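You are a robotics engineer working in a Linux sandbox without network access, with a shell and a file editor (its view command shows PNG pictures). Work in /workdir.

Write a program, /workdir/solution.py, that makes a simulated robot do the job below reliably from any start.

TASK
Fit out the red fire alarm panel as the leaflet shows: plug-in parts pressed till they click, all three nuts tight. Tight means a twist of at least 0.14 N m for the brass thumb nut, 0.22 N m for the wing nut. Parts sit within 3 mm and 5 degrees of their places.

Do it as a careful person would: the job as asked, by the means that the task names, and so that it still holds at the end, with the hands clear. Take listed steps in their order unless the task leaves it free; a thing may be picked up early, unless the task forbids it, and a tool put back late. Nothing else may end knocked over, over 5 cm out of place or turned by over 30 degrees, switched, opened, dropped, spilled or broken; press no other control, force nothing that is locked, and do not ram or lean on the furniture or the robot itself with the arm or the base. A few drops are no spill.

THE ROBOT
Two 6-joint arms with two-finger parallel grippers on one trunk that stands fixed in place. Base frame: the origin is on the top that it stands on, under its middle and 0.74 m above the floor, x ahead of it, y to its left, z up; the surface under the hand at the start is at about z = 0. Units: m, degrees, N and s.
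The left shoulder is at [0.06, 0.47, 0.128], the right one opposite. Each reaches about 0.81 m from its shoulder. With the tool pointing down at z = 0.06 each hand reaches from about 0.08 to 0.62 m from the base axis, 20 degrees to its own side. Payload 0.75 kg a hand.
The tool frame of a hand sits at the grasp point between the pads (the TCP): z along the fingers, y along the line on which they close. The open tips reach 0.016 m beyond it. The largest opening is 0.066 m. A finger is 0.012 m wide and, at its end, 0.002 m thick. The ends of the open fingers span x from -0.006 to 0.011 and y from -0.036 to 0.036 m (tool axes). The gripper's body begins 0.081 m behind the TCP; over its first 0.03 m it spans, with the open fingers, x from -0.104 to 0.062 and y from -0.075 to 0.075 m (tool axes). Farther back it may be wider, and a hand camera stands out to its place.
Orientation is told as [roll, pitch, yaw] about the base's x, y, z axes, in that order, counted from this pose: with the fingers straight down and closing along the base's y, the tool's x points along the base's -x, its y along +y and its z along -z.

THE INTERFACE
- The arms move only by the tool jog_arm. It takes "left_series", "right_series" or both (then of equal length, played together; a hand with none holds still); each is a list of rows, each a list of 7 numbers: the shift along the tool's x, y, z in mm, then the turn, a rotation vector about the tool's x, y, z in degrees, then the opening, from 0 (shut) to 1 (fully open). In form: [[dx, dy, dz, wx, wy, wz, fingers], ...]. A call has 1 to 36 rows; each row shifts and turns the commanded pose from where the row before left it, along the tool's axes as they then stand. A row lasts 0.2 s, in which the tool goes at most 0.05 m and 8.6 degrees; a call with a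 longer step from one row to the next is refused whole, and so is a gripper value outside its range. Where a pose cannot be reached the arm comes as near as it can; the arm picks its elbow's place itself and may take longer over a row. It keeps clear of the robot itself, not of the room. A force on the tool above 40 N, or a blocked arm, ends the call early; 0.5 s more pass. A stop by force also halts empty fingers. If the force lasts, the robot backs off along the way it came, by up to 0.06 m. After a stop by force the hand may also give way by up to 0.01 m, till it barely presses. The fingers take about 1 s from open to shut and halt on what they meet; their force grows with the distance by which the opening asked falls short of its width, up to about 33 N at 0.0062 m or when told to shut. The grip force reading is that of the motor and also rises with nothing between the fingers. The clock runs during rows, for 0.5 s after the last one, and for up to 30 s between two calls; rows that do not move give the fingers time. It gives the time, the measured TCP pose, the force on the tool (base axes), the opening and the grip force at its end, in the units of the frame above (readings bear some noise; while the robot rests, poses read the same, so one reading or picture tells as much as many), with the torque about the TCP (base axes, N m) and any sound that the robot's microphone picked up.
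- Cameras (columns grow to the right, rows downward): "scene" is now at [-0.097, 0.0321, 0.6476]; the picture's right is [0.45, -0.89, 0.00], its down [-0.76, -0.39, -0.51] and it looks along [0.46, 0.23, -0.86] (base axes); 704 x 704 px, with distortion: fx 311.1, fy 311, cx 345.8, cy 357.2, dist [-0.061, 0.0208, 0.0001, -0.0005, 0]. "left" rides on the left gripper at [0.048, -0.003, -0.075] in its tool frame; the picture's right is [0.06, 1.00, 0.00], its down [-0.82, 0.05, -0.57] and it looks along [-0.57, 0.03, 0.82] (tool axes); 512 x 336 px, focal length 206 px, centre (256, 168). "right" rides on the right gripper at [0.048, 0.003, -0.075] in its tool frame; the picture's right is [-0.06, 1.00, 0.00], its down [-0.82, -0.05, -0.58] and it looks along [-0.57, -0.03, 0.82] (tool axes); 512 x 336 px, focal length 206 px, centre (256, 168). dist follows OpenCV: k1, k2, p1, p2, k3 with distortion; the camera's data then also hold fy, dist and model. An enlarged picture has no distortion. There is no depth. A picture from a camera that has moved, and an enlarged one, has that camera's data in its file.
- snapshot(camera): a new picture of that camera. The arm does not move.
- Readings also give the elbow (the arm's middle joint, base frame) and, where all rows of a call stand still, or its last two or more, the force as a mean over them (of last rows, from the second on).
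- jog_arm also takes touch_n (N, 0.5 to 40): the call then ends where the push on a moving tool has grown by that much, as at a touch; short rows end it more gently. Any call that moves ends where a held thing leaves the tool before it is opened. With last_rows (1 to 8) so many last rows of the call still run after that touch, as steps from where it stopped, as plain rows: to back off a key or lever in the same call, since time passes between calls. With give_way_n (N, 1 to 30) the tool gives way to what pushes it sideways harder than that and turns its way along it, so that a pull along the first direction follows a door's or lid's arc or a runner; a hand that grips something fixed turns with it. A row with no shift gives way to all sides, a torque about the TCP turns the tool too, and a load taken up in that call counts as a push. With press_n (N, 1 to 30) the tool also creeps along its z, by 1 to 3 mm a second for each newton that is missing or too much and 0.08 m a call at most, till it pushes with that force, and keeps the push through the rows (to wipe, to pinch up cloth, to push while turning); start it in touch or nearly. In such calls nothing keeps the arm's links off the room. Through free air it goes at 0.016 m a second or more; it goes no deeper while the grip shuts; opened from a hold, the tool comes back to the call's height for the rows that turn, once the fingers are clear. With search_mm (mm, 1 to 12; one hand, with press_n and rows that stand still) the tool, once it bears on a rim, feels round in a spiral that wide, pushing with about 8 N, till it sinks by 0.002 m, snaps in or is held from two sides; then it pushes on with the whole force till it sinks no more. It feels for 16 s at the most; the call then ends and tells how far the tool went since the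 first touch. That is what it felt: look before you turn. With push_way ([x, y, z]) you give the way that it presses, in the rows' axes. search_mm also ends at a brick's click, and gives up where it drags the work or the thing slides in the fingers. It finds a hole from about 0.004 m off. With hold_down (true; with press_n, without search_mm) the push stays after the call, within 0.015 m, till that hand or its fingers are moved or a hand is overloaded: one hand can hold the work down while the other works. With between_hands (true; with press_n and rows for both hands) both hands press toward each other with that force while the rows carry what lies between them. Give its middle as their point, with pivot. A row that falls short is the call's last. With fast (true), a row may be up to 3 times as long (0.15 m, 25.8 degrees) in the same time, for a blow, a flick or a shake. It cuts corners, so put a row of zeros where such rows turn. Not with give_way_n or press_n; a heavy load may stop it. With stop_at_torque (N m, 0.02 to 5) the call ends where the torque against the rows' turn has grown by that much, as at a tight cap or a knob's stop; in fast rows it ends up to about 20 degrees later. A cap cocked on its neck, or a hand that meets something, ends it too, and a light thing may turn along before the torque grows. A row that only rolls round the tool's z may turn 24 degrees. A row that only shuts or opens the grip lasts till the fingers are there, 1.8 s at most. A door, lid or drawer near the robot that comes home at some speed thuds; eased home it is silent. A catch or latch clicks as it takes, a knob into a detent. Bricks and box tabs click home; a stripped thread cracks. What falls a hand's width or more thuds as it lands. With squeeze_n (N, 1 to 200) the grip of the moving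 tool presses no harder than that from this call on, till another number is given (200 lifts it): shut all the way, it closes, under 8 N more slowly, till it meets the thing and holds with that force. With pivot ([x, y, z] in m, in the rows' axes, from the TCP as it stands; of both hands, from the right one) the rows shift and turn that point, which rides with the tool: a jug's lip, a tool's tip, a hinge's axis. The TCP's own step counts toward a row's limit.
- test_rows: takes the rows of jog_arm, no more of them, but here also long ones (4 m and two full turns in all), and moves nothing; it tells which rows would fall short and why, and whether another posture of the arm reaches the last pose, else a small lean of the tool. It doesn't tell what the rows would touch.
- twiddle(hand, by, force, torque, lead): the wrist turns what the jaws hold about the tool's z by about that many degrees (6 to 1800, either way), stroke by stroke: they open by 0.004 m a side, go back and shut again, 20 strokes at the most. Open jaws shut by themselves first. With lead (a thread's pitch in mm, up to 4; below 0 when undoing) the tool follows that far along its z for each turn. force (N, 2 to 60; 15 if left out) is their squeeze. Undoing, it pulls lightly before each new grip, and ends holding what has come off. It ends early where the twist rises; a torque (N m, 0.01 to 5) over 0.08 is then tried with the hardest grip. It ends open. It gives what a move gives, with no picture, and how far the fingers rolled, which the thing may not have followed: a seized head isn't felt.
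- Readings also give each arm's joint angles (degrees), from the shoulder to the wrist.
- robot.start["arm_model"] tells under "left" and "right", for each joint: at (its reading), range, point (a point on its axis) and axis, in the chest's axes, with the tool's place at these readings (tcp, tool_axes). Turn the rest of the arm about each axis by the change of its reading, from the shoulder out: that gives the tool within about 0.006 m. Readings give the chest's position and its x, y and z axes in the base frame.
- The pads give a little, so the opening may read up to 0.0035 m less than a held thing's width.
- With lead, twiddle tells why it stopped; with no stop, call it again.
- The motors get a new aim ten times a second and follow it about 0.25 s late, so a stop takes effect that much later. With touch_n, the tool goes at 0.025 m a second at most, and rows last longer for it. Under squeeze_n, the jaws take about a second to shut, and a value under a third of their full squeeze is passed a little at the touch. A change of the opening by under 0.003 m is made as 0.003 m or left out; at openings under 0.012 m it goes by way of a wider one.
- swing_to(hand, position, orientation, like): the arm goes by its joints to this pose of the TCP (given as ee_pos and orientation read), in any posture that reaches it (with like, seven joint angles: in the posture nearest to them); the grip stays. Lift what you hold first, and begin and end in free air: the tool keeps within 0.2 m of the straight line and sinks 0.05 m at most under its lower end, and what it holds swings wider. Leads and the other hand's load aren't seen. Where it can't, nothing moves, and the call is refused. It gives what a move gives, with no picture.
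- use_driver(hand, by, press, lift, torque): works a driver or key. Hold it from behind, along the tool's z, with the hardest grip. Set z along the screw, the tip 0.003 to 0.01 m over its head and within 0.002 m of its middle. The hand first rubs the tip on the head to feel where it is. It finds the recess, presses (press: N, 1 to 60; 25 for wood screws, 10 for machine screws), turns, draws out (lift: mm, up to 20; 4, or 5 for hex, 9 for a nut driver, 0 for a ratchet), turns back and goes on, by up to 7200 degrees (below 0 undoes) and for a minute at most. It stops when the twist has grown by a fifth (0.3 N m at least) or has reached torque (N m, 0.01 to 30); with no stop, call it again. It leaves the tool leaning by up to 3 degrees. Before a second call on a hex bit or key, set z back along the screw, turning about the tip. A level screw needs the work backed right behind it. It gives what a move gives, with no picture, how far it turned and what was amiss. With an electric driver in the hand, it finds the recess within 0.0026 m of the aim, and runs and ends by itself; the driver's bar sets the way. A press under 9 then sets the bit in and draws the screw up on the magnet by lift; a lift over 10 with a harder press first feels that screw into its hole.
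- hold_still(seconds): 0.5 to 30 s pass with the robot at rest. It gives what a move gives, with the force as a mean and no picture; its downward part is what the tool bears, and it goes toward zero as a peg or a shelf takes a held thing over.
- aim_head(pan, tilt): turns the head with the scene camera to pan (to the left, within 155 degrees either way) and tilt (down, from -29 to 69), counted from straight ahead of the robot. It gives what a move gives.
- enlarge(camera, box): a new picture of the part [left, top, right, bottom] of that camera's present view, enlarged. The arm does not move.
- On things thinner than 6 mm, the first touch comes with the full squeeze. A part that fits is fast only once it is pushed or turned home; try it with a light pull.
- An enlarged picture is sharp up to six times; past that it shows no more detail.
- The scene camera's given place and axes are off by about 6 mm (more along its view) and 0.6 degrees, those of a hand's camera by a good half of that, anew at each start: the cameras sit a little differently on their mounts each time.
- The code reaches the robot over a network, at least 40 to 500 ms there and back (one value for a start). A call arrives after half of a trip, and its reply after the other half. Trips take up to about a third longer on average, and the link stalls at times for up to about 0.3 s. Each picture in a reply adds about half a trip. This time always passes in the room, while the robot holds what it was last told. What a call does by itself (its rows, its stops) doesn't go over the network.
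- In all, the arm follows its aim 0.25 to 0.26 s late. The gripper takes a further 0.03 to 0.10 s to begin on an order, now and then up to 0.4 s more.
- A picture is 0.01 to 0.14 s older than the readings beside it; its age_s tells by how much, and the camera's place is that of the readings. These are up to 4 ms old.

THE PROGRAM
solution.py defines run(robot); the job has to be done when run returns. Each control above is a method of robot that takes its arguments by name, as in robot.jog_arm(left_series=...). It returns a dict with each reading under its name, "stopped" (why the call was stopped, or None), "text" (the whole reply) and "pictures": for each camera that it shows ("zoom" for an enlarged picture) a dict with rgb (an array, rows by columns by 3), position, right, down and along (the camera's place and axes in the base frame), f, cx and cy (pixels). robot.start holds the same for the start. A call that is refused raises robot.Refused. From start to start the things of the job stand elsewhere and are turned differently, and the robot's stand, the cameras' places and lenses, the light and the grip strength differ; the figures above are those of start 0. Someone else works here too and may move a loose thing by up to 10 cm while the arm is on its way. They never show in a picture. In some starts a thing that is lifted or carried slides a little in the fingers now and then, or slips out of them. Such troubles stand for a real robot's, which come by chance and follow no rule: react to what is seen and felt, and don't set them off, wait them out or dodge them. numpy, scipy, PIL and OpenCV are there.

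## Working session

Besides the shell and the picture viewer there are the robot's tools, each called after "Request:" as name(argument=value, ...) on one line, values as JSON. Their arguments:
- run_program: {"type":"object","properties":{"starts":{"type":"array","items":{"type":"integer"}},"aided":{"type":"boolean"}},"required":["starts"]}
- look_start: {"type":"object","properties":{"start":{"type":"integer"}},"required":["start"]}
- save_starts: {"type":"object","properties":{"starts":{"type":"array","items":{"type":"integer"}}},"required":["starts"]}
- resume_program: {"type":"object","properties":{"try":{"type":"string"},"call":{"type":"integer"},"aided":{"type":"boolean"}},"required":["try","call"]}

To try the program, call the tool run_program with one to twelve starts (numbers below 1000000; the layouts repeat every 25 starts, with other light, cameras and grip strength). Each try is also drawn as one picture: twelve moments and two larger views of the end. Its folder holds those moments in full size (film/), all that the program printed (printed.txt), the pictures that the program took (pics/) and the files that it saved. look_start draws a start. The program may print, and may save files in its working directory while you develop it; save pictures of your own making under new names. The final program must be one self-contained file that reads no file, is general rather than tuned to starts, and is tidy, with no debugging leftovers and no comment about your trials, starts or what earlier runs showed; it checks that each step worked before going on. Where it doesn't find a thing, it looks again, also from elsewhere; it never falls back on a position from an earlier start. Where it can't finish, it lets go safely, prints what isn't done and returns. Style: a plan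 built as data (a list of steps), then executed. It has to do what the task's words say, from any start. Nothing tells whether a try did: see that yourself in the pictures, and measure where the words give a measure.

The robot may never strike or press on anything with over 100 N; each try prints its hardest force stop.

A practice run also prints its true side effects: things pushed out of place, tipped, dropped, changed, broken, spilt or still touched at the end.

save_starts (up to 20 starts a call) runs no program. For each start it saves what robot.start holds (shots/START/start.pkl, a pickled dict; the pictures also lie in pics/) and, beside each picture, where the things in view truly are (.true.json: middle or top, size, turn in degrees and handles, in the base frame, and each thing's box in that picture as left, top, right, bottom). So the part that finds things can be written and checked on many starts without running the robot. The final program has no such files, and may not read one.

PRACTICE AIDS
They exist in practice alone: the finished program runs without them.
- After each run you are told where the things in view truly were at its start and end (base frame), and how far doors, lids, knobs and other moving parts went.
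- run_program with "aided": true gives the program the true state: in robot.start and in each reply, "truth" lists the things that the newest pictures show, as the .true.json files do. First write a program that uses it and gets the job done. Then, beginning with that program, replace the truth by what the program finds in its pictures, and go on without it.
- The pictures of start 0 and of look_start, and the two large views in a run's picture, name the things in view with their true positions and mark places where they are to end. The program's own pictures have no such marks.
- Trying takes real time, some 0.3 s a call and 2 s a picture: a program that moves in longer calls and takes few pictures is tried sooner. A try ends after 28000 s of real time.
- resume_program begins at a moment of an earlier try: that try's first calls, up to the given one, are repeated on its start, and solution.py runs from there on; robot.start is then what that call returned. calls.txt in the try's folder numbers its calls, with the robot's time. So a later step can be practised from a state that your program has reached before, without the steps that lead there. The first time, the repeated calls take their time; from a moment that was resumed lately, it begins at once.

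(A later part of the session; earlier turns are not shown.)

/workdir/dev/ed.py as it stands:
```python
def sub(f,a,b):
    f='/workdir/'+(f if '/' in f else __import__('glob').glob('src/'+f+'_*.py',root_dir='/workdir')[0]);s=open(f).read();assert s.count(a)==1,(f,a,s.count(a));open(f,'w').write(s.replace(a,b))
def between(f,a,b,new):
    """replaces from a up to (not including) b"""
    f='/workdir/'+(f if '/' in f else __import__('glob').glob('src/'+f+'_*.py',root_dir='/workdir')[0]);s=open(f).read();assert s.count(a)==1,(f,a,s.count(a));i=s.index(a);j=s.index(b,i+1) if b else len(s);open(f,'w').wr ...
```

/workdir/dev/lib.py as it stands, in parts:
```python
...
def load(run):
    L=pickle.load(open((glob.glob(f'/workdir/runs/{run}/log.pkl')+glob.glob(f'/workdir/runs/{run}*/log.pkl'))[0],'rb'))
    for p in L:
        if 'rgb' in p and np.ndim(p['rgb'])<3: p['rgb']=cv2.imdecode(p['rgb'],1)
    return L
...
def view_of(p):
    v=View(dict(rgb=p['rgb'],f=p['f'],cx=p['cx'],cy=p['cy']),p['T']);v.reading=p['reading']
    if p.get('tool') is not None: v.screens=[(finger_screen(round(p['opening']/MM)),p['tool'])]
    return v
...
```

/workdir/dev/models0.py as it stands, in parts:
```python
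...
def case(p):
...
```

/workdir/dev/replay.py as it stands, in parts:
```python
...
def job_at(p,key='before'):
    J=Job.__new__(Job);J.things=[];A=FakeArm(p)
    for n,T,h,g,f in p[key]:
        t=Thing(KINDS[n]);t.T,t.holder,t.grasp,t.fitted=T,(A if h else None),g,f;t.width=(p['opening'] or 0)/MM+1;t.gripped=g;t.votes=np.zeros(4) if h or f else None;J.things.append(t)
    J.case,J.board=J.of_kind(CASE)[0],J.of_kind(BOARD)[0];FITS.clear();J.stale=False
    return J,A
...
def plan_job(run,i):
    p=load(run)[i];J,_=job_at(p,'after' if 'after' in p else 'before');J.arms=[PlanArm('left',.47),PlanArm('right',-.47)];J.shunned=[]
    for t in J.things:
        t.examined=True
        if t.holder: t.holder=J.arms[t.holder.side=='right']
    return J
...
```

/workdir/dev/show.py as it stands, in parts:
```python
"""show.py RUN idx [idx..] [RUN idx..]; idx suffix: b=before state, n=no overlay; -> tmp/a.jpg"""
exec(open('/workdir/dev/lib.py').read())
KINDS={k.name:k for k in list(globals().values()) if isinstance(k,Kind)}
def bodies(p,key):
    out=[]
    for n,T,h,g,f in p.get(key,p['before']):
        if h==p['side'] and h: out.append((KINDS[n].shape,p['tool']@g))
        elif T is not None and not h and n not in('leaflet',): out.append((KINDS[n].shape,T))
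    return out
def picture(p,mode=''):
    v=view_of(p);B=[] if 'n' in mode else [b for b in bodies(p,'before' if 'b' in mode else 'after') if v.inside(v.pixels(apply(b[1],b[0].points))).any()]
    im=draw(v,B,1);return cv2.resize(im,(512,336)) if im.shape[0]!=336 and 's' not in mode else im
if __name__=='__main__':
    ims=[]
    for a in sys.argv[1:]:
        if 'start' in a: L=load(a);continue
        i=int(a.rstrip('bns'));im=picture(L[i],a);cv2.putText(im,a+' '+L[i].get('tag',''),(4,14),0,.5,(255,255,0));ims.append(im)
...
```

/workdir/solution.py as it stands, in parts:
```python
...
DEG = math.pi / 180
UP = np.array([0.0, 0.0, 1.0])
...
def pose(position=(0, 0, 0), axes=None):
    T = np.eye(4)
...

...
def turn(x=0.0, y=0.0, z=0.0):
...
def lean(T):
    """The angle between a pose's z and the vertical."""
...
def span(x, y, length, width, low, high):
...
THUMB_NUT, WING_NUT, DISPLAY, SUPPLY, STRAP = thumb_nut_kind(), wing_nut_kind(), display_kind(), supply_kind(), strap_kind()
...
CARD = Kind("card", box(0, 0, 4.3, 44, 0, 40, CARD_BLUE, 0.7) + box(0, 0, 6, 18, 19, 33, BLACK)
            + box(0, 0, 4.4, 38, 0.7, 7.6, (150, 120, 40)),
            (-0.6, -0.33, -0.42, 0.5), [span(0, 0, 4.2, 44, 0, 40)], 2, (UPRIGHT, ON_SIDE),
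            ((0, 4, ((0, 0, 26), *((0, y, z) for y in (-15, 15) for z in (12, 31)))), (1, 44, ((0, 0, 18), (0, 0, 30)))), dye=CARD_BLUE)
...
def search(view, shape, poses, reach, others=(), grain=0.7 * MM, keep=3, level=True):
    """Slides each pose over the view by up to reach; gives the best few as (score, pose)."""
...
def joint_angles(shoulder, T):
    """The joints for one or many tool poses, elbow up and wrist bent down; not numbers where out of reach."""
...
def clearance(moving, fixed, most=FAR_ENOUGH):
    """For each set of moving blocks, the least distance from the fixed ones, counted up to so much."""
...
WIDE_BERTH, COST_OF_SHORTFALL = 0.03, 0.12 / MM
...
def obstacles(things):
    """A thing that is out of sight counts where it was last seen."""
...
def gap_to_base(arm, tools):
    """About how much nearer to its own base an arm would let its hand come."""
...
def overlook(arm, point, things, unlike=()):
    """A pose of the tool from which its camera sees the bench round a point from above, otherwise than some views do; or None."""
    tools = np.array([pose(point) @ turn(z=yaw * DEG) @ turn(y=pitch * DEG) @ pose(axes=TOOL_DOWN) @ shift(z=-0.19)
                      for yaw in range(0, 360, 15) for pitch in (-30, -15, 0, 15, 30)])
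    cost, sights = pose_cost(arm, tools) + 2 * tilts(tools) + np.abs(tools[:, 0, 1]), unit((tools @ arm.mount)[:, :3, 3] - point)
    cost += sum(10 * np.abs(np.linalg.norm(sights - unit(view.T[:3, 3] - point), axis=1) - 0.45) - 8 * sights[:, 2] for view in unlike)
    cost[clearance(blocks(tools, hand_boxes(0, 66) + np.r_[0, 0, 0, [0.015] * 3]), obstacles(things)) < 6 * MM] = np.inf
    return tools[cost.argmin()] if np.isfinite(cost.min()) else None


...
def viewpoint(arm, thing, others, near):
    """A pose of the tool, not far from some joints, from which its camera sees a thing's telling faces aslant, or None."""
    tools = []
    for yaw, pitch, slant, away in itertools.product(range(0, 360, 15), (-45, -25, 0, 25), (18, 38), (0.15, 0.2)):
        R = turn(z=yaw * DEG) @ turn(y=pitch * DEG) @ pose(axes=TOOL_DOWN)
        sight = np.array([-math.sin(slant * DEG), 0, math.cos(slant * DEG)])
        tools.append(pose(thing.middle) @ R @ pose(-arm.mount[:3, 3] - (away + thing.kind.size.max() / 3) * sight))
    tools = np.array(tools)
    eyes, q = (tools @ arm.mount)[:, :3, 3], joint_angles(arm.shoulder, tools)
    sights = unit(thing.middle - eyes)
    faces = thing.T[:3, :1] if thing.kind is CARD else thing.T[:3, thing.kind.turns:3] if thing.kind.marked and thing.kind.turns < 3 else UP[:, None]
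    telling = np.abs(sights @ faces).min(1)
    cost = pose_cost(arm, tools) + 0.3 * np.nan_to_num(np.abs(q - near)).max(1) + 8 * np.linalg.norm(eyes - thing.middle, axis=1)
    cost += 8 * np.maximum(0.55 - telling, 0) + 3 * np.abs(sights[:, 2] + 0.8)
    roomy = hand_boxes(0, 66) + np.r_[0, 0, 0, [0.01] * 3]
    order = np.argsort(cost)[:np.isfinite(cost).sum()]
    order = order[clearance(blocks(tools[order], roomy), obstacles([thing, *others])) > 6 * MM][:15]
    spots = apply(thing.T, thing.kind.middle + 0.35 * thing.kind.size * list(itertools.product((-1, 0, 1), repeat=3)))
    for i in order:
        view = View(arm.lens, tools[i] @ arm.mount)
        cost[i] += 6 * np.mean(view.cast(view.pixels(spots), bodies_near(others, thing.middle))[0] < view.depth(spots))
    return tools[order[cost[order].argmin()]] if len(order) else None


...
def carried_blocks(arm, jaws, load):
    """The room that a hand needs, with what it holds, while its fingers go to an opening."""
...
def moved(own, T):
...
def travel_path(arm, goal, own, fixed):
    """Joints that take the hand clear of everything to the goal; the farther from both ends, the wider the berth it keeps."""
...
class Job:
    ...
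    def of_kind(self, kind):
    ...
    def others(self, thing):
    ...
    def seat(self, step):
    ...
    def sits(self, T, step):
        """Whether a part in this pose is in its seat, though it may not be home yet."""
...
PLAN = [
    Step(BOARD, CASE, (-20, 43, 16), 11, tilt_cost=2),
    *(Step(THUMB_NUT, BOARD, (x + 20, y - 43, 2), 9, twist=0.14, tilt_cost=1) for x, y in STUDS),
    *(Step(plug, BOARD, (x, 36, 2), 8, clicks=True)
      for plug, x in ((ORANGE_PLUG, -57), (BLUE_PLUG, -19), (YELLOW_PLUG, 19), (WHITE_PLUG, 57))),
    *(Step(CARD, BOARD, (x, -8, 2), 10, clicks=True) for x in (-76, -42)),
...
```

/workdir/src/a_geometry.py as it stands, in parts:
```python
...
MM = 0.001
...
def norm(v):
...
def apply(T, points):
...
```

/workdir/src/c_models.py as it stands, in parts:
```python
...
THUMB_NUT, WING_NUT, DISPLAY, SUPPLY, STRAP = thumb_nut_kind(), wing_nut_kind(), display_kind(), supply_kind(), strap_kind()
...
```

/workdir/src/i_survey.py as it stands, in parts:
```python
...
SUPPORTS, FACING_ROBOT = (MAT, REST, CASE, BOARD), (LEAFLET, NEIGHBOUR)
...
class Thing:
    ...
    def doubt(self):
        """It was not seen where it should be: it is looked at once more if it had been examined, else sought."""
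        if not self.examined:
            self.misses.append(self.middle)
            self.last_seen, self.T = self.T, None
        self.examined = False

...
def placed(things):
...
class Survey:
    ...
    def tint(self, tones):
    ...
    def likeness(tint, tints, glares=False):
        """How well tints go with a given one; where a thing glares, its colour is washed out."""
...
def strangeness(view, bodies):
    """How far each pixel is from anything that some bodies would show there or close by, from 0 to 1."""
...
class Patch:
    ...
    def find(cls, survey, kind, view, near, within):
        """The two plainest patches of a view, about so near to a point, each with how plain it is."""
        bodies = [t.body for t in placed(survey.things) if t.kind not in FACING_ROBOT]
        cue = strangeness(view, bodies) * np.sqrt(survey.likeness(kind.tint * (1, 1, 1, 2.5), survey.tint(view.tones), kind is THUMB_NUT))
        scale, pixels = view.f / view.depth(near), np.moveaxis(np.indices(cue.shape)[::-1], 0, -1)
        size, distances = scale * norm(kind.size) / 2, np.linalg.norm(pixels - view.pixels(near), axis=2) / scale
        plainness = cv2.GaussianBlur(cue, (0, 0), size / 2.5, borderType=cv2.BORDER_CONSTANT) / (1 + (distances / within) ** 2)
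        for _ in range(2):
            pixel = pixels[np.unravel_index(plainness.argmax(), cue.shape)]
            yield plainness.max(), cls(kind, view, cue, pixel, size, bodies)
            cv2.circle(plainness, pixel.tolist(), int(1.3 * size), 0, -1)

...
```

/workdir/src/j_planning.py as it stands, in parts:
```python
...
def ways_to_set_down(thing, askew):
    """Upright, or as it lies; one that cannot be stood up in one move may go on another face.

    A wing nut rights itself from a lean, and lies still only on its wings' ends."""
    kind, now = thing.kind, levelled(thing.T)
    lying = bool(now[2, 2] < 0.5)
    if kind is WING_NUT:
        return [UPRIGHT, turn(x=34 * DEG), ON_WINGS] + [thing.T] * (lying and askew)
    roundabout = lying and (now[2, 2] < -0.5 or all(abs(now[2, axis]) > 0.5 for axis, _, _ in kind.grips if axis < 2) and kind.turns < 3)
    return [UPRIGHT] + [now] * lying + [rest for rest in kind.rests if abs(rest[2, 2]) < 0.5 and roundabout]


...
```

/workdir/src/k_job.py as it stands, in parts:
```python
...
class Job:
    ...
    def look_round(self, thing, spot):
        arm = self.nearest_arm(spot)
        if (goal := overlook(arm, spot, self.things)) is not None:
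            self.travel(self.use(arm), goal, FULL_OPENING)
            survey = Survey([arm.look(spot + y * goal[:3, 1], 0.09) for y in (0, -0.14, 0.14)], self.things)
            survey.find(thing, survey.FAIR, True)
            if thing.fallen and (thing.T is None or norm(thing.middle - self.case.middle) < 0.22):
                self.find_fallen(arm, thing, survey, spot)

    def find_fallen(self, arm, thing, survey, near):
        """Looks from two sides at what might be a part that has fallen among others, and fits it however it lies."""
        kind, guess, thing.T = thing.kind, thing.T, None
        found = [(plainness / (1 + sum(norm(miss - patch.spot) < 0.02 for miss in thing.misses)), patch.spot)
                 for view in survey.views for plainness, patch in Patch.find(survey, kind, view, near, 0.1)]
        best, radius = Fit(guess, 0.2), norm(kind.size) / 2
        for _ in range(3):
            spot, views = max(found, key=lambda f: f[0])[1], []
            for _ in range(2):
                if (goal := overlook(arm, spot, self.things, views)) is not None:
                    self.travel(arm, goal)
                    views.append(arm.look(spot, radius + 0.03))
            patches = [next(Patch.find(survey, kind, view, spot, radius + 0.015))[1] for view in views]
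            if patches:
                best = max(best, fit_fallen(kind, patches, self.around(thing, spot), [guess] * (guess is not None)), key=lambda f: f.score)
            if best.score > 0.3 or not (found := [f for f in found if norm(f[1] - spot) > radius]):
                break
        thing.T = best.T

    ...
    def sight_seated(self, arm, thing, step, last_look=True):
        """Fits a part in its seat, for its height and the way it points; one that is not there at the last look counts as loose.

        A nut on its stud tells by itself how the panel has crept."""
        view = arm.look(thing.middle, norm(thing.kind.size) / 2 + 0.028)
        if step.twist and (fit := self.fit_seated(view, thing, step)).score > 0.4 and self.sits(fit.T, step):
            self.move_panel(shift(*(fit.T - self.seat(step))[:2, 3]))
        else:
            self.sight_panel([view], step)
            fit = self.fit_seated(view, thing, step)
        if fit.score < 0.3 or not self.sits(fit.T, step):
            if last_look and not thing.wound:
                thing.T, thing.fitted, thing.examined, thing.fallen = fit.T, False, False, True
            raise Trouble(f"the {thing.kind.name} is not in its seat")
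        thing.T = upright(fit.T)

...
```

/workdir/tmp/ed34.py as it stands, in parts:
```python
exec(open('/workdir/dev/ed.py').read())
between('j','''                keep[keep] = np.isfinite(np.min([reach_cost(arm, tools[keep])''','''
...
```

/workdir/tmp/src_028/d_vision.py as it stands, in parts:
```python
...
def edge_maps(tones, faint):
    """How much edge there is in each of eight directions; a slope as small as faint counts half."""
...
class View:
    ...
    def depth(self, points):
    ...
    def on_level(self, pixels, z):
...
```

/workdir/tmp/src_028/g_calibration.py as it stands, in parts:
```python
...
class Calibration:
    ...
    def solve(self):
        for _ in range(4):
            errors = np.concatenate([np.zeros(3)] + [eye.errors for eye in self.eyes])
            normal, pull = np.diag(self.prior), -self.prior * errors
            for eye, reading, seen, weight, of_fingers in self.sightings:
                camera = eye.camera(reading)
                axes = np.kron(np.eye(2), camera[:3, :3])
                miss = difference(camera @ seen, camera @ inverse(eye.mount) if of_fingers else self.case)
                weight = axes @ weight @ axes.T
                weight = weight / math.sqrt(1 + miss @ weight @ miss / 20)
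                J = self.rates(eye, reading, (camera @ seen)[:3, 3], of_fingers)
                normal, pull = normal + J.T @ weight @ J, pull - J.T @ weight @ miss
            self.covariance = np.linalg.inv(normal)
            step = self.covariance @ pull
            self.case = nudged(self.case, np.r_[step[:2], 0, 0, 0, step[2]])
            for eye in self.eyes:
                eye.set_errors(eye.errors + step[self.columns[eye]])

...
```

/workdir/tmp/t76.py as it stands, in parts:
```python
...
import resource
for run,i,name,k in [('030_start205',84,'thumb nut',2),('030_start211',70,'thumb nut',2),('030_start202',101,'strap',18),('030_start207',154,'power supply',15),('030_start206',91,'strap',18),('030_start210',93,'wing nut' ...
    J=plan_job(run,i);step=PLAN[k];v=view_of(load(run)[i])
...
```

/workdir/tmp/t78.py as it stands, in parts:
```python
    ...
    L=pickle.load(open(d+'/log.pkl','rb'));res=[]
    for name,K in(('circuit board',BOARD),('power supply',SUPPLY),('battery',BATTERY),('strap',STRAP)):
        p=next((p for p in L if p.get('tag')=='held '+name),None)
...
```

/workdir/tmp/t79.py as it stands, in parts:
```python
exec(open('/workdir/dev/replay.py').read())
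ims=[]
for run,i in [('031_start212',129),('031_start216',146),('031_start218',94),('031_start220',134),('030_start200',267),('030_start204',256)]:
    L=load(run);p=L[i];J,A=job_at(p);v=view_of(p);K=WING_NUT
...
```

View /workdir/tmp/a.jpg

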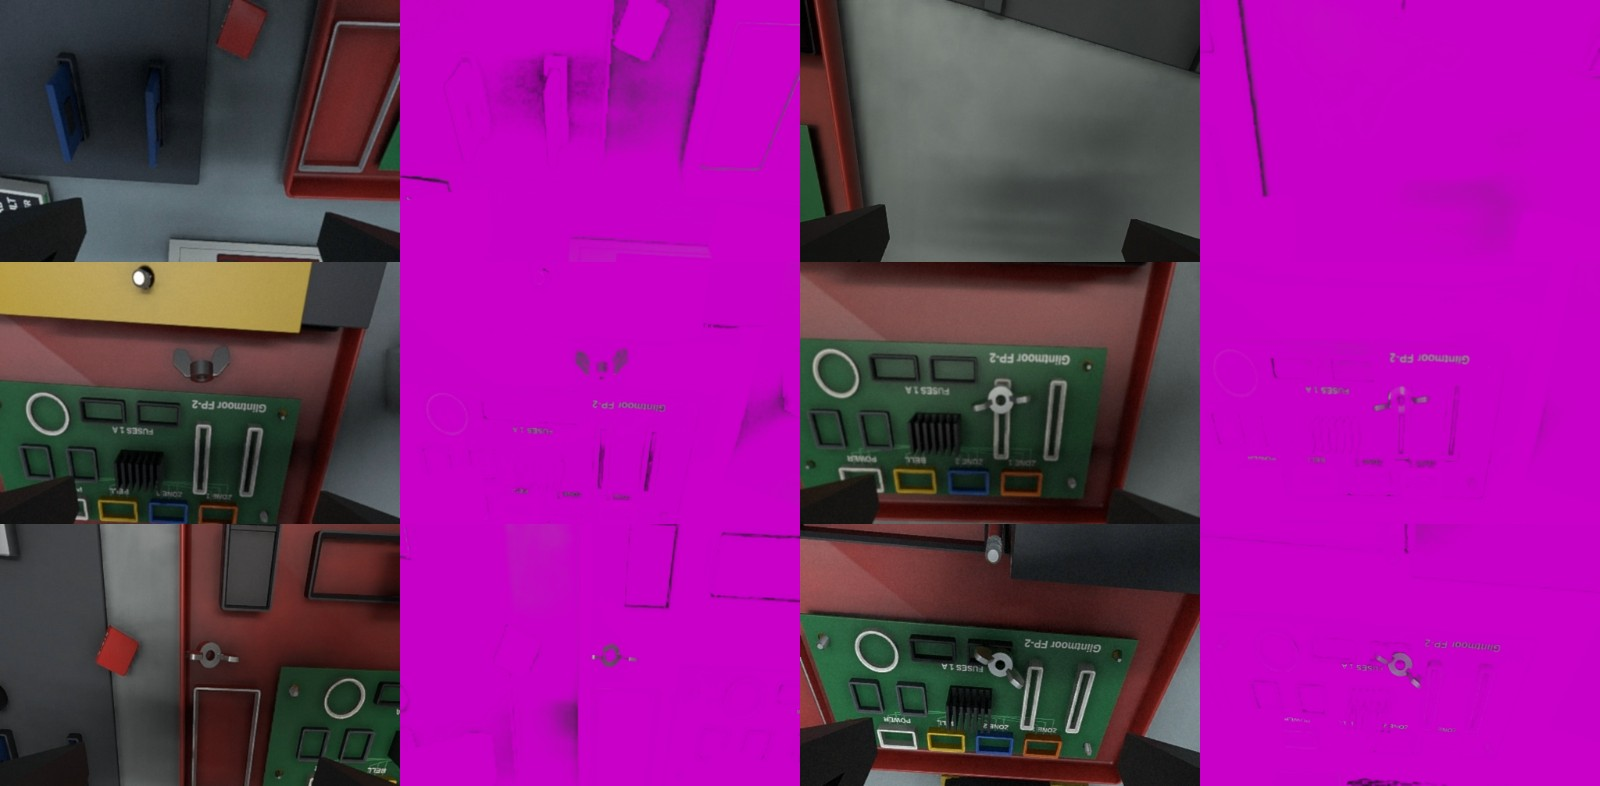

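```bash
cd /workdir; cat > tmp/t80.py <<'EOF'
exec(open('/workdir/dev/replay.py').read())
C=[('031_start218',94,'wing nut',(-59,-24,11)),('031_start220',134,'wing nut',(-61,21,36)),('030_start200',267,'wing nut',(131,-12,14)),('030_start204',256,'wing nut',(-36,12,28)),
('031_start212',124,'wing nut',(-96,-23,14)),('031_start216',132,'wing nut',(-60,-28,14)),('030_start210',89,'wing nut',(76,-34,14)),('031_start213',54,'thumb nut',(-77,52,27)),('031_start219',54,'thumb nut',(-11,-32,10)),
('030_start205',54,'thumb nut',(-15,-28,14)),('031_start212',54,'battery',(105,-43,70)),('031_start220',54,'battery',(93,-25,35)),('031_start219',90,'power supply',(22,99,48)),('031_start217',91,'power supply',(42,30,46)),('031_start212',86,'strap',(-50,46,40))]
for run,i,name,true in C:
    L=load(run);p=L[i];J,A=job_at(p);v=view_of(p);K=KINDS[name];true=apply(J.case.T,np.array(true)*MM)
    V=[view_of(q) for q in L[i:i+3]];S=Survey(V,J.things);near=v.on_level(v.centre*0+(v.width/2,v.height/2),0);res=[]
    for view in V:
        bodies=[t.body for t in placed(S.things) if t.kind not in FACING_ROBOT]
        cue=strangeness(view,bodies)*np.sqrt(S.likeness(K.tint*(1,1,1,2.5),S.tint(view.tones),K is THUMB_NUT))
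        scale,pixels=view.f/view.depth(near),np.moveaxis(np.indices(cue.shape)[::-1],0,-1)
        size,d=scale*norm(K.size)/2,np.linalg.norm(pixels-view.pixels(near),axis=2)/scale
        blur=lambda x,k=1:cv2.GaussianBlur(x,(0,0),k*size/2.5,borderType=cv2.BORDER_CONSTANT)
        edge=np.maximum.reduce(edge_maps(view.tones,0.05));prior=1/(1+(d/.1)**2)
        isit=np.linalg.norm(pixels-view.pixels(true),axis=2)<size*1.2;far=np.linalg.norm(pixels-view.pixels(true),axis=2)>size*2
        res.append([((m*prior*isit).max(),(m*prior*far).max()) for m in (blur(cue),blur(cue)-blur(cue,2.5),np.sqrt(blur(cue)*blur(cue*edge)),blur(cue*np.minimum(4*blur(edge,.6),1)))])
    r=np.max(res,0);print(run,i,name,r[:,0]/r[:,1])
EOF
python3 tmp/t80.py
```

```text
031_start218 94 wing nut [0.735 0.88  1.058 1.152]
031_start220 134 wing nut [1.01  0.781 1.042 1.01 ]
030_start200 267 wing nut [0.47  0.582 0.769 0.728]
030_start204 256 wing nut [3.657 3.94  3.51  3.657]
031_start212 124 wing nut [1.134 1.407 2.062 1.626]
031_start216 132 wing nut [2.417 2.745 2.078 2.418]
030_start210 89 wing nut [6.618 6.634 5.567 6.62 ]
031_start213 54 thumb nut [3.147 4.793 3.327 3.158]
031_start219 54 thumb nut [4.865 5.225 3.901 4.865]
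030_start205 54 thumb nut [5.423 5.541 5.469 5.423]
031_start212 54 battery [ 37.255 549.796  25.72   32.99 ]
031_start220 54 battery [46.239 46.054 32.504 51.041]
031_start219 90 power supply [3.793 3.985 2.868 2.963]
031_start217 91 power supply [31.036 53.12  25.374 33.304]
031_start212 86 strap [53.149   -inf 41.384 66.421]/workdir/tmp/t80.py:17: RuntimeWarning: divide by zero encountered in divide
  r=np.max(res,0);print(run,i,name,r[:,0]/r[:,1])
```

```bash
cd /workdir; cat > tmp/ed35.py <<'EOF'
exec(open('/workdir/dev/ed.py').read())
sub('i','''        plainness = cv2.GaussianBlur(cue, (0, 0), size / 2.5, borderType=cv2.BORDER_CONSTANT) / (1 + (distances / within) ** 2)
''','''        area, outline = (cv2.GaussianBlur(cue * weight, (0, 0), size / 2.5, borderType=cv2.BORDER_CONSTANT)
                         for weight in (1, np.maximum.reduce(edge_maps(view.tones, 0.05))))
        plainness = np.sqrt(np.abs(area * outline)) / (1 + (distances / within) ** 2)
''')
sub('i','''            self.last_seen, self.T = self.T, None
''','''            self.last_seen, self.T = self.last_seen if self.fallen else self.T, None
''')
sub('k','''                thing.T, thing.fitted, thing.examined, thing.fallen = fit.T, False, False, True
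''','''                thing.T, thing.last_seen, thing.fitted, thing.examined, thing.fallen = fit.T, fit.T, False, False, True
''')
sub('k','''(thing.T is None or norm(thing.middle - self.case.middle) < 0.22)''','''(thing.T is None or norm(spot - self.case.middle) < 0.22)''')
sub('k','''        for _ in range(3):
            spot, views =''','''        for _ in range(4):
            spot, views =''')
EOF
python3 tmp/ed35.py; for k in 214 220; do grep -B22 -A3 "missed the wing" runs/031_start$k/trace.txt | grep -v "swing" | cut -c1-190; echo; done; python3 dev/show.py 031_start214 94 95 97 031_start220 109 110 112
```

```text
 * examine
   407s l n=22 d=[-43.8 456.6 150.7] err=[ 0.9  0.2  1.  -0.   0.  -0.2] F=[9.7 0.9 7.4]   
   412s r n=16 d=[  17.9  433.5 -241.5] err=[ 0.4 -0.9 -2.9  0.1 -0.   0.3] F=[ -6.4 -12.6  -0.1]   
  sight #93 [0.69, 0.69, 0.69, 0.71] [-0.4  0.7  0.2 12.1  1.8  5.9] at [305.3 -64.1  13.4] low 5.8
 route wing nut r station  cost 7.5 w=35.5 cpu 40
 * pick
   417s r n=8 d=[61.   5.   0.5] err=[ 1.1  0.6  0.   0.3 -0.2 -0.2] F=[-13.4 -15.9  -1.4]   
  sight #94 [0.63, 0.62, 0.62, 0.59] [ 0.1 -0.3 -0.1  0.   0.  -0. ] at [305.4 -64.3  13.4] low 5.8
   419s r n=3 d=[  0.4  -0.2 -22.1] err=[ 1.4  0.4 -1.  -0.  -0.2 -0. ] F=[3.7 3.4 3.5]   
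  sight #95 [0.61, 0.58] [ 0.  -0.  -0.1  0.   0.   0. ] at [305.5 -64.3  13.3] low 5.7
   420s r n=1 d=[-1.5 -0.4 -2.7] err=[-0.1 -0.  -0.6 -0.1 -0.  -0.1] F=[4.  4.3 4.7]   
   421s r n=1 d=[-0.1  0.2 -6.6] err=[-0.2  0.3  0.4  0.  -0.1  0. ] F=[3.4 3.4 4. ]   
   422s r n=1 d=[ 0.5 -0.7 -7.6] err=[ 0.4 -0.4 -0.6 -0.2  0.1  0.2] F=[-2.1 -1.5  4.4]   
   422s r n=1 d=[-0.1 -0.3 -2.1] err=[ 0.2 -0.8 -0.2 -0.2  0.3  0.2] F=[-6.2 -8.3  2.1]   
   424s r n=1 d=[ 0.2  0.4 -0.8] err=[ 0.2  0.4  1.7  0.1 -0.1 -0.1] F=[-2.1 -3.3  9.6] push=2  
   425s r n=1 d=[0.1 0.1 0. ] err=[ 0.1  0.1  2.5 -0.   0.  -0.1] F=[-10.6 -12.7  10.2] push=2  
   426s r n=1 d=[ 0. -0. -0.] err=[ 0.  -0.  -0.  -0.   0.1  0. ] F=[3.1 3.  1.4]   
   grip 0 -> 0.0 24.2 moved [ 1.8  0.1  4.5  0.4 -0.4 -0.1] 
   grip 42 -> 42.5 0.0 moved [-0.   0.1  0.   0.   0.   0. ] 
TROUBLE the fingers missed the wing nut #95 [0.61, 0.58]
 * recover
   430s r n=1 d=[-0.   0.3  0. ] err=[-0.   0.3  0.   0.1  0.   0. ] F=[10.1 11.3  0. ]   
   432s r n=5 d=[ 0.2 -0.1 31.3] err=[ 0.2 -0.1  1.3 -0.1  0.   0.1] F=[-2.5 -2.9 -7.2]   

   456s l n=16 d=[-34.5 373.  182.3] err=[-0.1  1.5  0.2 -0.1 -0.5 -0.1] F=[ 1.7 -0.5 -6.2]   
   460s r n=15 d=[ 262.1  294.3 -238.2] err=[ 2.4 -0.6  2.3 -0.1 -0.1  0.3] F=[-13.2  -8.5  -0.2]   
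  sight #108 [0.14, 0.72, 0.72, 0.49] [-5.2  2.1  5.4  2.1  1.6  0.4] at [ 476.7 -150.4   12.9] low 5.3
 route wing nut r station  cost 11.7 w=35.5 cpu 65
 * pick
   469s r n=12 d=[-21.8  55.3   8.6] err=[ 0.3  1.3 -0.3  0.4 -0.2 -0. ] F=[-4.4 -4.2  2.4]   
   471s r n=3 d=[ 0.6 -0.6 -8.5] err=[ 0.3  0.2  0.3  0.1 -0.2 -0.1] F=[2.3 2.3 4.8]   
  sight #109 [0.63, 0.63, 0.63, 0.52] [-0.7 -0.6  1.5  0.2 -0.7  0.3] at [ 476.  -151.    14.3] low 6.8
   473s r n=3 d=[ -0.4  -0.7 -17.7] err=[ 0.9 -0.  -0.  -0.3  0.1 -0.1] F=[2.2 0.8 5.9]   
  sight #110 [0.61, 0.51] [ 0.  -0.1  0.1 -0.2 -0.3  0. ] at [ 476.  -151.1   14.5] low 6.9
   474s r n=1 d=[-0.9 -0.9 -8.2] err=[ 0.1 -1.  -1.2  0.1  0.1  0.1] F=[3.5 2.6 4.3]   
   474s r n=1 d=[-0.4 -0.  -6. ] err=[-0.2 -1.   1.   0.1 -0.1  0.1] F=[2.3 1.5 3.9]   
   475s r n=1 d=[ 0.8  1.6 -5.3] err=[ 0.6  0.5  1.5  0.2 -0.2  0.1] F=[-0.3 -1.7  4.4]   
   476s r n=1 d=[-0.3 -0.2 -0.9] err=[0.2 0.3 0.5 0.1 0.  0.1] F=[-14.5 -11.1  -0.1]   
   477s r n=1 d=[-0.4  0.2 -1.6] err=[-0.4  0.2  0.9 -0.1  0.1 -0. ] F=[ 5.3  3.6 11.7] push=2  
   478s r n=1 d=[-0.   0.1  0. ] err=[-0.   0.1  2.5 -0.   0.   0. ] F=[ 1.5  0.2 13.6] push=2  
   479s r n=1 d=[1.4 1.6 2.7] err=[ 1.4  1.6  2.7  0.3 -0.1 -0.1] F=[-1.6 -1.  -0.1]   
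   grip 0 -> 13.6 26.7 moved [-3.2  8.8  6.9  1.2 -0.2  0.4] 
   grip 42 -> 42.7 0.1 moved [ 3.9 -6.3 -1.2 -0.6 -0.3 -0.3] 
TROUBLE the fingers missed the wing nut #110 [0.61, 0.51]
 * recover
   483s r n=1 d=[-0.4  0.5 -0.1] err=[-0.4  0.5 -0.1  0.2  0.1  0. ] F=[ 0.1  1.3 -0.2]   
   485s r n=5 d=[-1.1 -0.2 28.1] err=[-1.1 -0.2 -1.9  0.   0.2  0.1] F=[ 1.4 -0.1 -7.3]   
```

View /workdir/tmp/a.jpg

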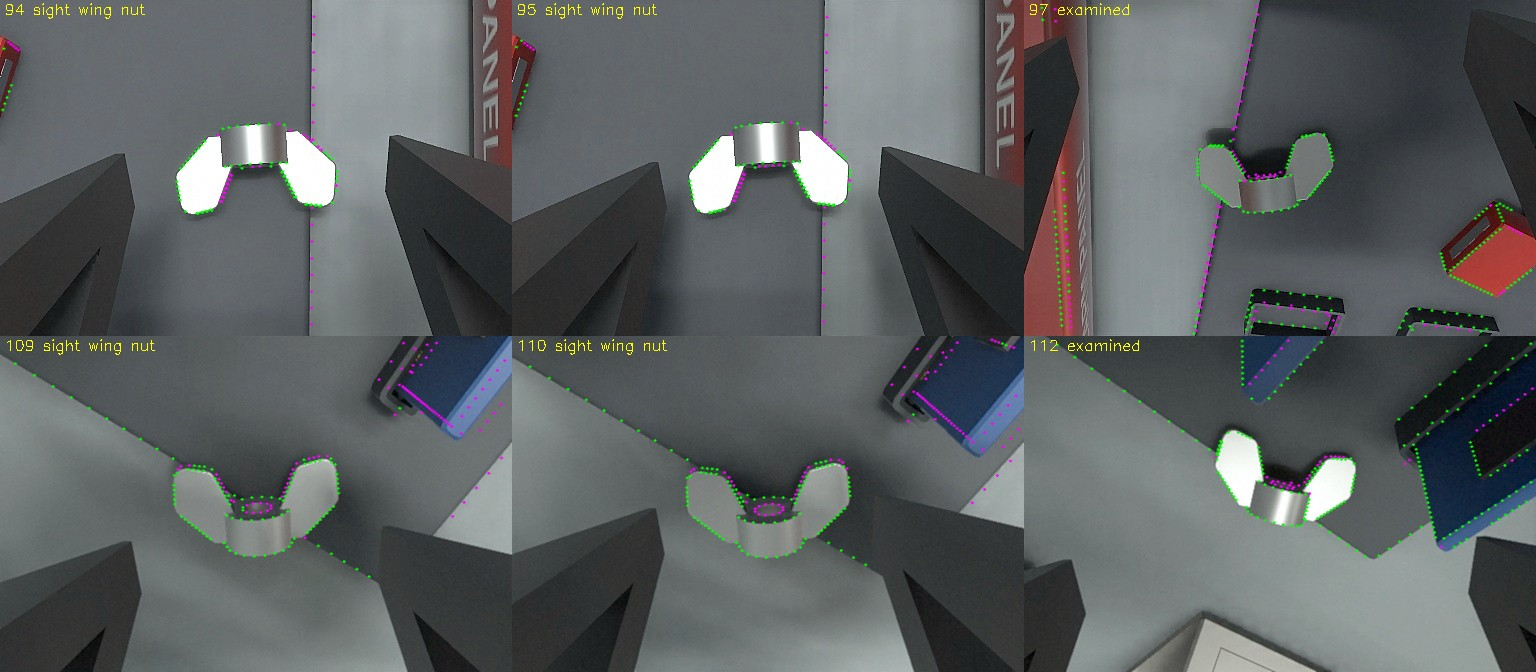

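```bash
cd /workdir; python3 tmp/t75.py 2 4; rm -rf tmp/src_032; cp -r src tmp/src_032; cat src/*.py > solution.py; python3 - <<'EOF'
import ast,collections,re
s=open('solution.py').read();t=ast.parse(s)
loads=collections.Counter();defs={}
for n in ast.walk(t):
    if isinstance(n,ast.Name):
        if isinstance(n.ctx,ast.Load): loads[n.id]+=1
        else: defs.setdefault(n.id,n.lineno)
    elif isinstance(n,ast.Attribute):
        if isinstance(n.ctx,ast.Load): loads[n.attr]+=1
        else: defs.setdefault(n.attr,n.lineno)
    elif isinstance(n,(ast.FunctionDef,ast.ClassDef)): defs.setdefault(n.name,n.lineno)
    elif isinstance(n,ast.Import):
        for a in n.names: defs.setdefault(a.asname or a.name,n.lineno)
print('unused',[(k,v) for k,v in defs.items() if not loads[k] and not k.startswith('_')])
for f in ast.walk(t):
    if isinstance(f,ast.FunctionDef):
        used={n.id for n in ast.walk(f) if isinstance(n,ast.Name) and isinstance(n.ctx,ast.Load)}
        un=[a.arg for a in f.args.args if a.arg not in used and a.arg not in('self','cls')]+[n.id for n in ast.walk(f) if isinstance(n,ast.Name) and isinstance(n.ctx,ast.Store) and n.id not in used and n.id!='_']
        if un: print(f.name,un)
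import builtins
allnames=set(defs)|{a.arg for f in ast.walk(t) if isinstance(f,(ast.FunctionDef,ast.Lambda)) for a in f.args.args+f.args.kwonlyargs+[x for x in(f.args.vararg,f.args.kwarg) if x]}|set(dir(builtins))|{'Rotation','trouble'}
print('undefined',{n.id for n in ast.walk(t) if isinstance(n,ast.Name)}-allnames)
print(len(s.splitlines()),'lines; longest',max(map(len,s.splitlines())),sum(len(l)>145 for l in s.splitlines()))
print(re.findall(r'.*(?:open\(|print\(|pickle|truth|TODO|debug).*',s))
exec(compile(s,'solution.py','exec'),{})
EOF
head -24 solution.py
```

```text
unused [('JOINT_LOW', 828), ('JOINT_HIGH', 829)]
undefined set()
2874 lines; longest 154 5
['                print(f"Mishap: {trouble}.")', '    print("Not done: " + ", ".join(step.kind.name for step in left) + "." if left else "The panel is fitted out.")']
import collections
import contextlib
import copy
import functools
import itertools
import math
import re

import cv2
import numpy as np
from scipy.spatial.transform import Rotation

cv2.setNumThreads(1)

# ---------------------------------------------------------------------------
# Geometry. Poses are 4 x 4 matrices, lengths metres, angles radians.
# ---------------------------------------------------------------------------

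MM = 0.001
DEG = math.pi / 180
UP = np.array([0.0, 0.0, 1.0])
TOOL_DOWN = np.diag([-1.0, 1.0, -1.0])


Traceback (most recent call last):
  File "/workdir/tmp/t75.py", line 12, in <module>
    f=fit_fallen(K,patches,bodies_near(J.things,spot))
TypeError: fit_fallen() missing 1 required positional argument: 'guesses'
```

```bash
cd /workdir; sed -n 822,866p solution.py; sed -i 's/bodies_near(J.things,spot))/bodies_near(J.things,spot),[])/' tmp/t75.py; python3 tmp/t75.py 2 4; awk 'length>145{print FILENAME":"FNR": "$0}' src/*.py; grep -ln "JOINT_LOW" dev/*.py
```

```text
# Kinematics. A chain is the shoulder's pose and six joints, all counted as on the right arm.
# ---------------------------------------------------------------------------

ELBOW = np.array([0.0598, 0.0, 0.3])
FOREARM = 0.2999
WRIST_TO_TOOL = 0.1997
JOINT_LOW = np.array([-175, -104, 2, -175, -105, -175]) * DEG
JOINT_HIGH = np.array([175, 70, 178, 175, 126, 175]) * DEG


def joint_frames(shoulder, q):
    """The frame after each joint, and last the tool's."""
    steps = (turn(z=q[0]), turn(y=q[1]), shift(*ELBOW) @ turn(y=q[2]), shift(z=FOREARM) @ turn(z=q[3]),
             turn(y=q[4]), turn(z=q[5]), shift(z=WRIST_TO_TOOL))
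    return list(itertools.accumulate(steps, np.matmul, initial=shoulder))[1:]


def tool_pose(shoulder, q):
    return joint_frames(shoulder, q)[-1]


def joint_rates(shoulder, q):
    """The tool's step for a turn of each joint."""
    *frames, tool = joint_frames(shoulder, q)
    axes = np.array([T[:3, k] for T, k in zip(frames, (2, 1, 1, 2, 1, 2))])
    return np.c_[np.cross(axes, [tool[:3, 3] - T[:3, 3] for T in frames]), axes].T


def joint_angles(shoulder, T):
    """The joints for one or many tool poses, elbow up and wrist bent down; not numbers where out of reach."""
    T = inverse(shoulder) @ T
    x, y, z = np.moveaxis(T[..., :3, 3] - WRIST_TO_TOOL * T[..., :3, 2], -1, 0)
    upper, lead = norm(ELBOW), math.atan2(ELBOW[0], ELBOW[2])
    out = np.hypot(x, y)
    cosine = (out ** 2 + z ** 2 - upper ** 2 - FOREARM ** 2) / (2 * upper * FOREARM)
    bend = np.arccos(np.where(np.abs(cosine) < 1.02, np.clip(cosine, -0.998, 0.998), np.nan))
    waist = np.arctan2(y, x)
    rise = np.arctan2(out, z) - np.arctan2(FOREARM * np.sin(bend), upper + FOREARM * np.cos(bend))
    c, s, cp, sp = np.cos(waist), np.sin(waist), np.cos(rise + bend), np.sin(rise + bend)
    forearm = np.stack([c * cp, s * cp, -sp, -s, c, 0 * c, c * sp, s * sp, cp], -1).reshape(*waist.shape, 3, 3)
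    W = forearm @ T[..., :3, :3]
    return np.stack([waist, rise - lead, bend + lead, np.arctan2(W[..., 1, 2], W[..., 0, 2]),
                     np.arccos(np.clip(W[..., 2, 2], -1, 1)), np.arctan2(W[..., 2, 1], -W[..., 2, 0])], -1)


030_start200 267 wing nut 1 0.1 [159.626  27.472  18.706] low 5 5.7
030_start201 58 thumb nut 1 0.44 [-38.077 101.157  22.503] low 12 3.6
src/c_models.py:84:             span(-32, -62, 13, 32, 6, 16), *(span(x, -62, 3, 32, 6, 16) for x in (-137, 73)), *(span(-32, y, 213, 3, 6, 16) for y in (-76.5, -47.5)),
src/g_calibration.py:104:         starts = search(view, shape, [self.case @ turn(z=a) for a in turns], min(max(sizes[:2]), 0.04 + 0.1 * view.depth(self.case[:3, 3])), grain=2 * MM)
src/j_planning.py:359:     faces = thing.T[:3, :1] if thing.kind is CARD else thing.T[:3, thing.kind.turns:3] if thing.kind.marked and thing.kind.turns < 3 else UP[:, None]
src/j_planning.py:411:         return tools[:, :3, 3], np.minimum(clearance(np.array([moved(own, T) for T in tools]), fixed, WIDE_BERTH), gap_to_base(arm, tools) - 0.01)
src/k_job.py:48:         return square and norm(off[:2, 3]) < 3 * MM and off[2, 3] < step.entered * MM and lean(T) < (6 if step.twist or step.clicks else 3.5) * DEG
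dev/e15.py
dev/e6.py
dev/helpers.py
```

```bash
cd /workdir; cat > tmp/ed36.py <<'EOF'
exec(open('/workdir/dev/ed.py').read())
sub('e','''JOINT_LOW = np.array([-175, -104, 2, -175, -105, -175]) * DEG
JOINT_HIGH = np.array([175, 70, 178, 175, 126, 175]) * DEG
''','')
sub('c','''for x in (-137, 73)), *(span(-32, y,''','''for x in (-137, 73)),
            *(span(-32, y,''')
sub('g','''        starts = search(view, shape, [self.case @ turn(z=a) for a in turns], min(max(sizes[:2]), 0.04 + 0.1 * view.depth(self.case[:3, 3])), grain=2 * MM)
''','''        reach = min(max(sizes[:2]), 0.04 + 0.1 * view.depth(self.case[:3, 3]))
        starts = search(view, shape, [self.case @ turn(z=a) for a in turns], reach, grain=2 * MM)
''')
sub('j','''    faces = thing.T[:3, :1] if thing.kind is CARD else thing.T[:3, thing.kind.turns:3] if thing.kind.marked and thing.kind.turns < 3 else UP[:, None]
''','''    kind = thing.kind
    faces = thing.T[:3, :1] if kind is CARD else thing.T[:3, kind.turns:3] if kind.marked and kind.turns < 3 else UP[:, None]
''')
sub('j','''    kind = thing.kind
    faces =''','''    faces =''')
sub('j','''or None."""
    tools = []
''','''or None."""
    kind, tools = thing.kind, []
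''')
sub('j','''(away + thing.kind.size.max() / 3)''','''(away + kind.size.max() / 3)''')
sub('j','''apply(thing.T, thing.kind.middle + 0.35 * thing.kind.size *''','''apply(thing.T, kind.middle + 0.35 * kind.size *''')
sub('j','''        return tools[:, :3, 3], np.minimum(clearance(np.array([moved(own, T) for T in tools]), fixed, WIDE_BERTH), gap_to_base(arm, tools) - 0.01)
''','''        gap = clearance(np.array([moved(own, T) for T in tools]), fixed, WIDE_BERTH)
        return tools[:, :3, 3], np.minimum(gap, gap_to_base(arm, tools) - 0.01)
''')
sub('k','''        return square and norm(off[:2, 3]) < 3 * MM and off[2, 3] < step.entered * MM and lean(T) < (6 if step.twist or step.clicks else 3.5) * DEG
''','''        straight = lean(T) < (6 if step.twist or step.clicks else 3.5) * DEG
        return square and straight and norm(off[:2, 3]) < 3 * MM and off[2, 3] < step.entered * MM
''')
EOF
python3 tmp/ed36.py; sed -n 96,118p src/g_calibration.py; diff -r tmp/src_032 src | grep -c '^[<>]'; rm -rf tmp/src_032; cp -r src tmp/src_032; cat src/*.py > solution.py; python3 - <<'EOF'
exec(open('/workdir/dev/replay.py').read())
J=plan_job('031_start214',93);t=J.of_kind(WING_NUT)[0];a=J.arms[1];a.mount=pose((.048,0,-.075),np.array([[-.06,-.82,-.57],[1,-.05,-.03],[0,-.58,.82]]));a.lens=dict(rgb=np.zeros((336,512,3)),f=206,cx=256,cy=168);a.opening=.066
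g=viewpoint(a,t,J.others(t),a.joints);print(g[:3,3],J.sits(J.seat(PLAN[16]),PLAN[16]));a.sweep=lambda b,c:[]
print(len(travel_path(a,joint_angles(a.shoulder,g),carried_blocks(a,.066,None),obstacles(J.things))))
EOF
```

```text
                eye.set_errors(eye.errors + step[self.columns[eye]])

    def sight_case(self, eye, view, shape):
        """Fits the case in a view, looking as widely as the errors still allow, and learns from it."""
        view.T = eye.camera(view.reading)
        spread = self.spread(eye, view.reading, self.case[:3, 3]) + np.diag(np.r_[[MM] * 3, [0.3 * DEG] * 3] ** 2)
        sizes = 3 * np.sqrt(np.diag(spread))
        turns = np.linspace(-sizes[5], sizes[5], 1 + 2 * min(6, int(sizes[5] / (1.5 * DEG))))
        reach = min(max(sizes[:2]), 0.04 + 0.1 * view.depth(self.case[:3, 3]))
        starts = search(view, shape, [self.case @ turn(z=a) for a in turns], reach, grain=2 * MM)
        fits = [refine([view], shape, T, np.linalg.inv(9 * spread), spreads=(4, 2.5, 1.5, 0.9), guess=self.case)
                for _, T in starts[:2 if sizes[0] > 8 * MM else 1]]
        fit = max(fits, key=lambda f: f.score, default=Fit(self.case))
        if fit.score > 0.42 and fit.count > 120:
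            self.add(eye, view, fit)
            self.solve()
        return fit

    def sight_fingers(self, arm, views, openings):
        """Fits the fingers in views at several openings, which gives the camera's place on the hand."""
        shapes = [Shape(finger_solids(opening / MM), 1.0) for opening in openings]
        for view in views:
            view.T, view.reading, view.screens = arm.camera(arm.reading), arm.reading, []
22
[ 0.331 -0.109  0.066] True
2
```

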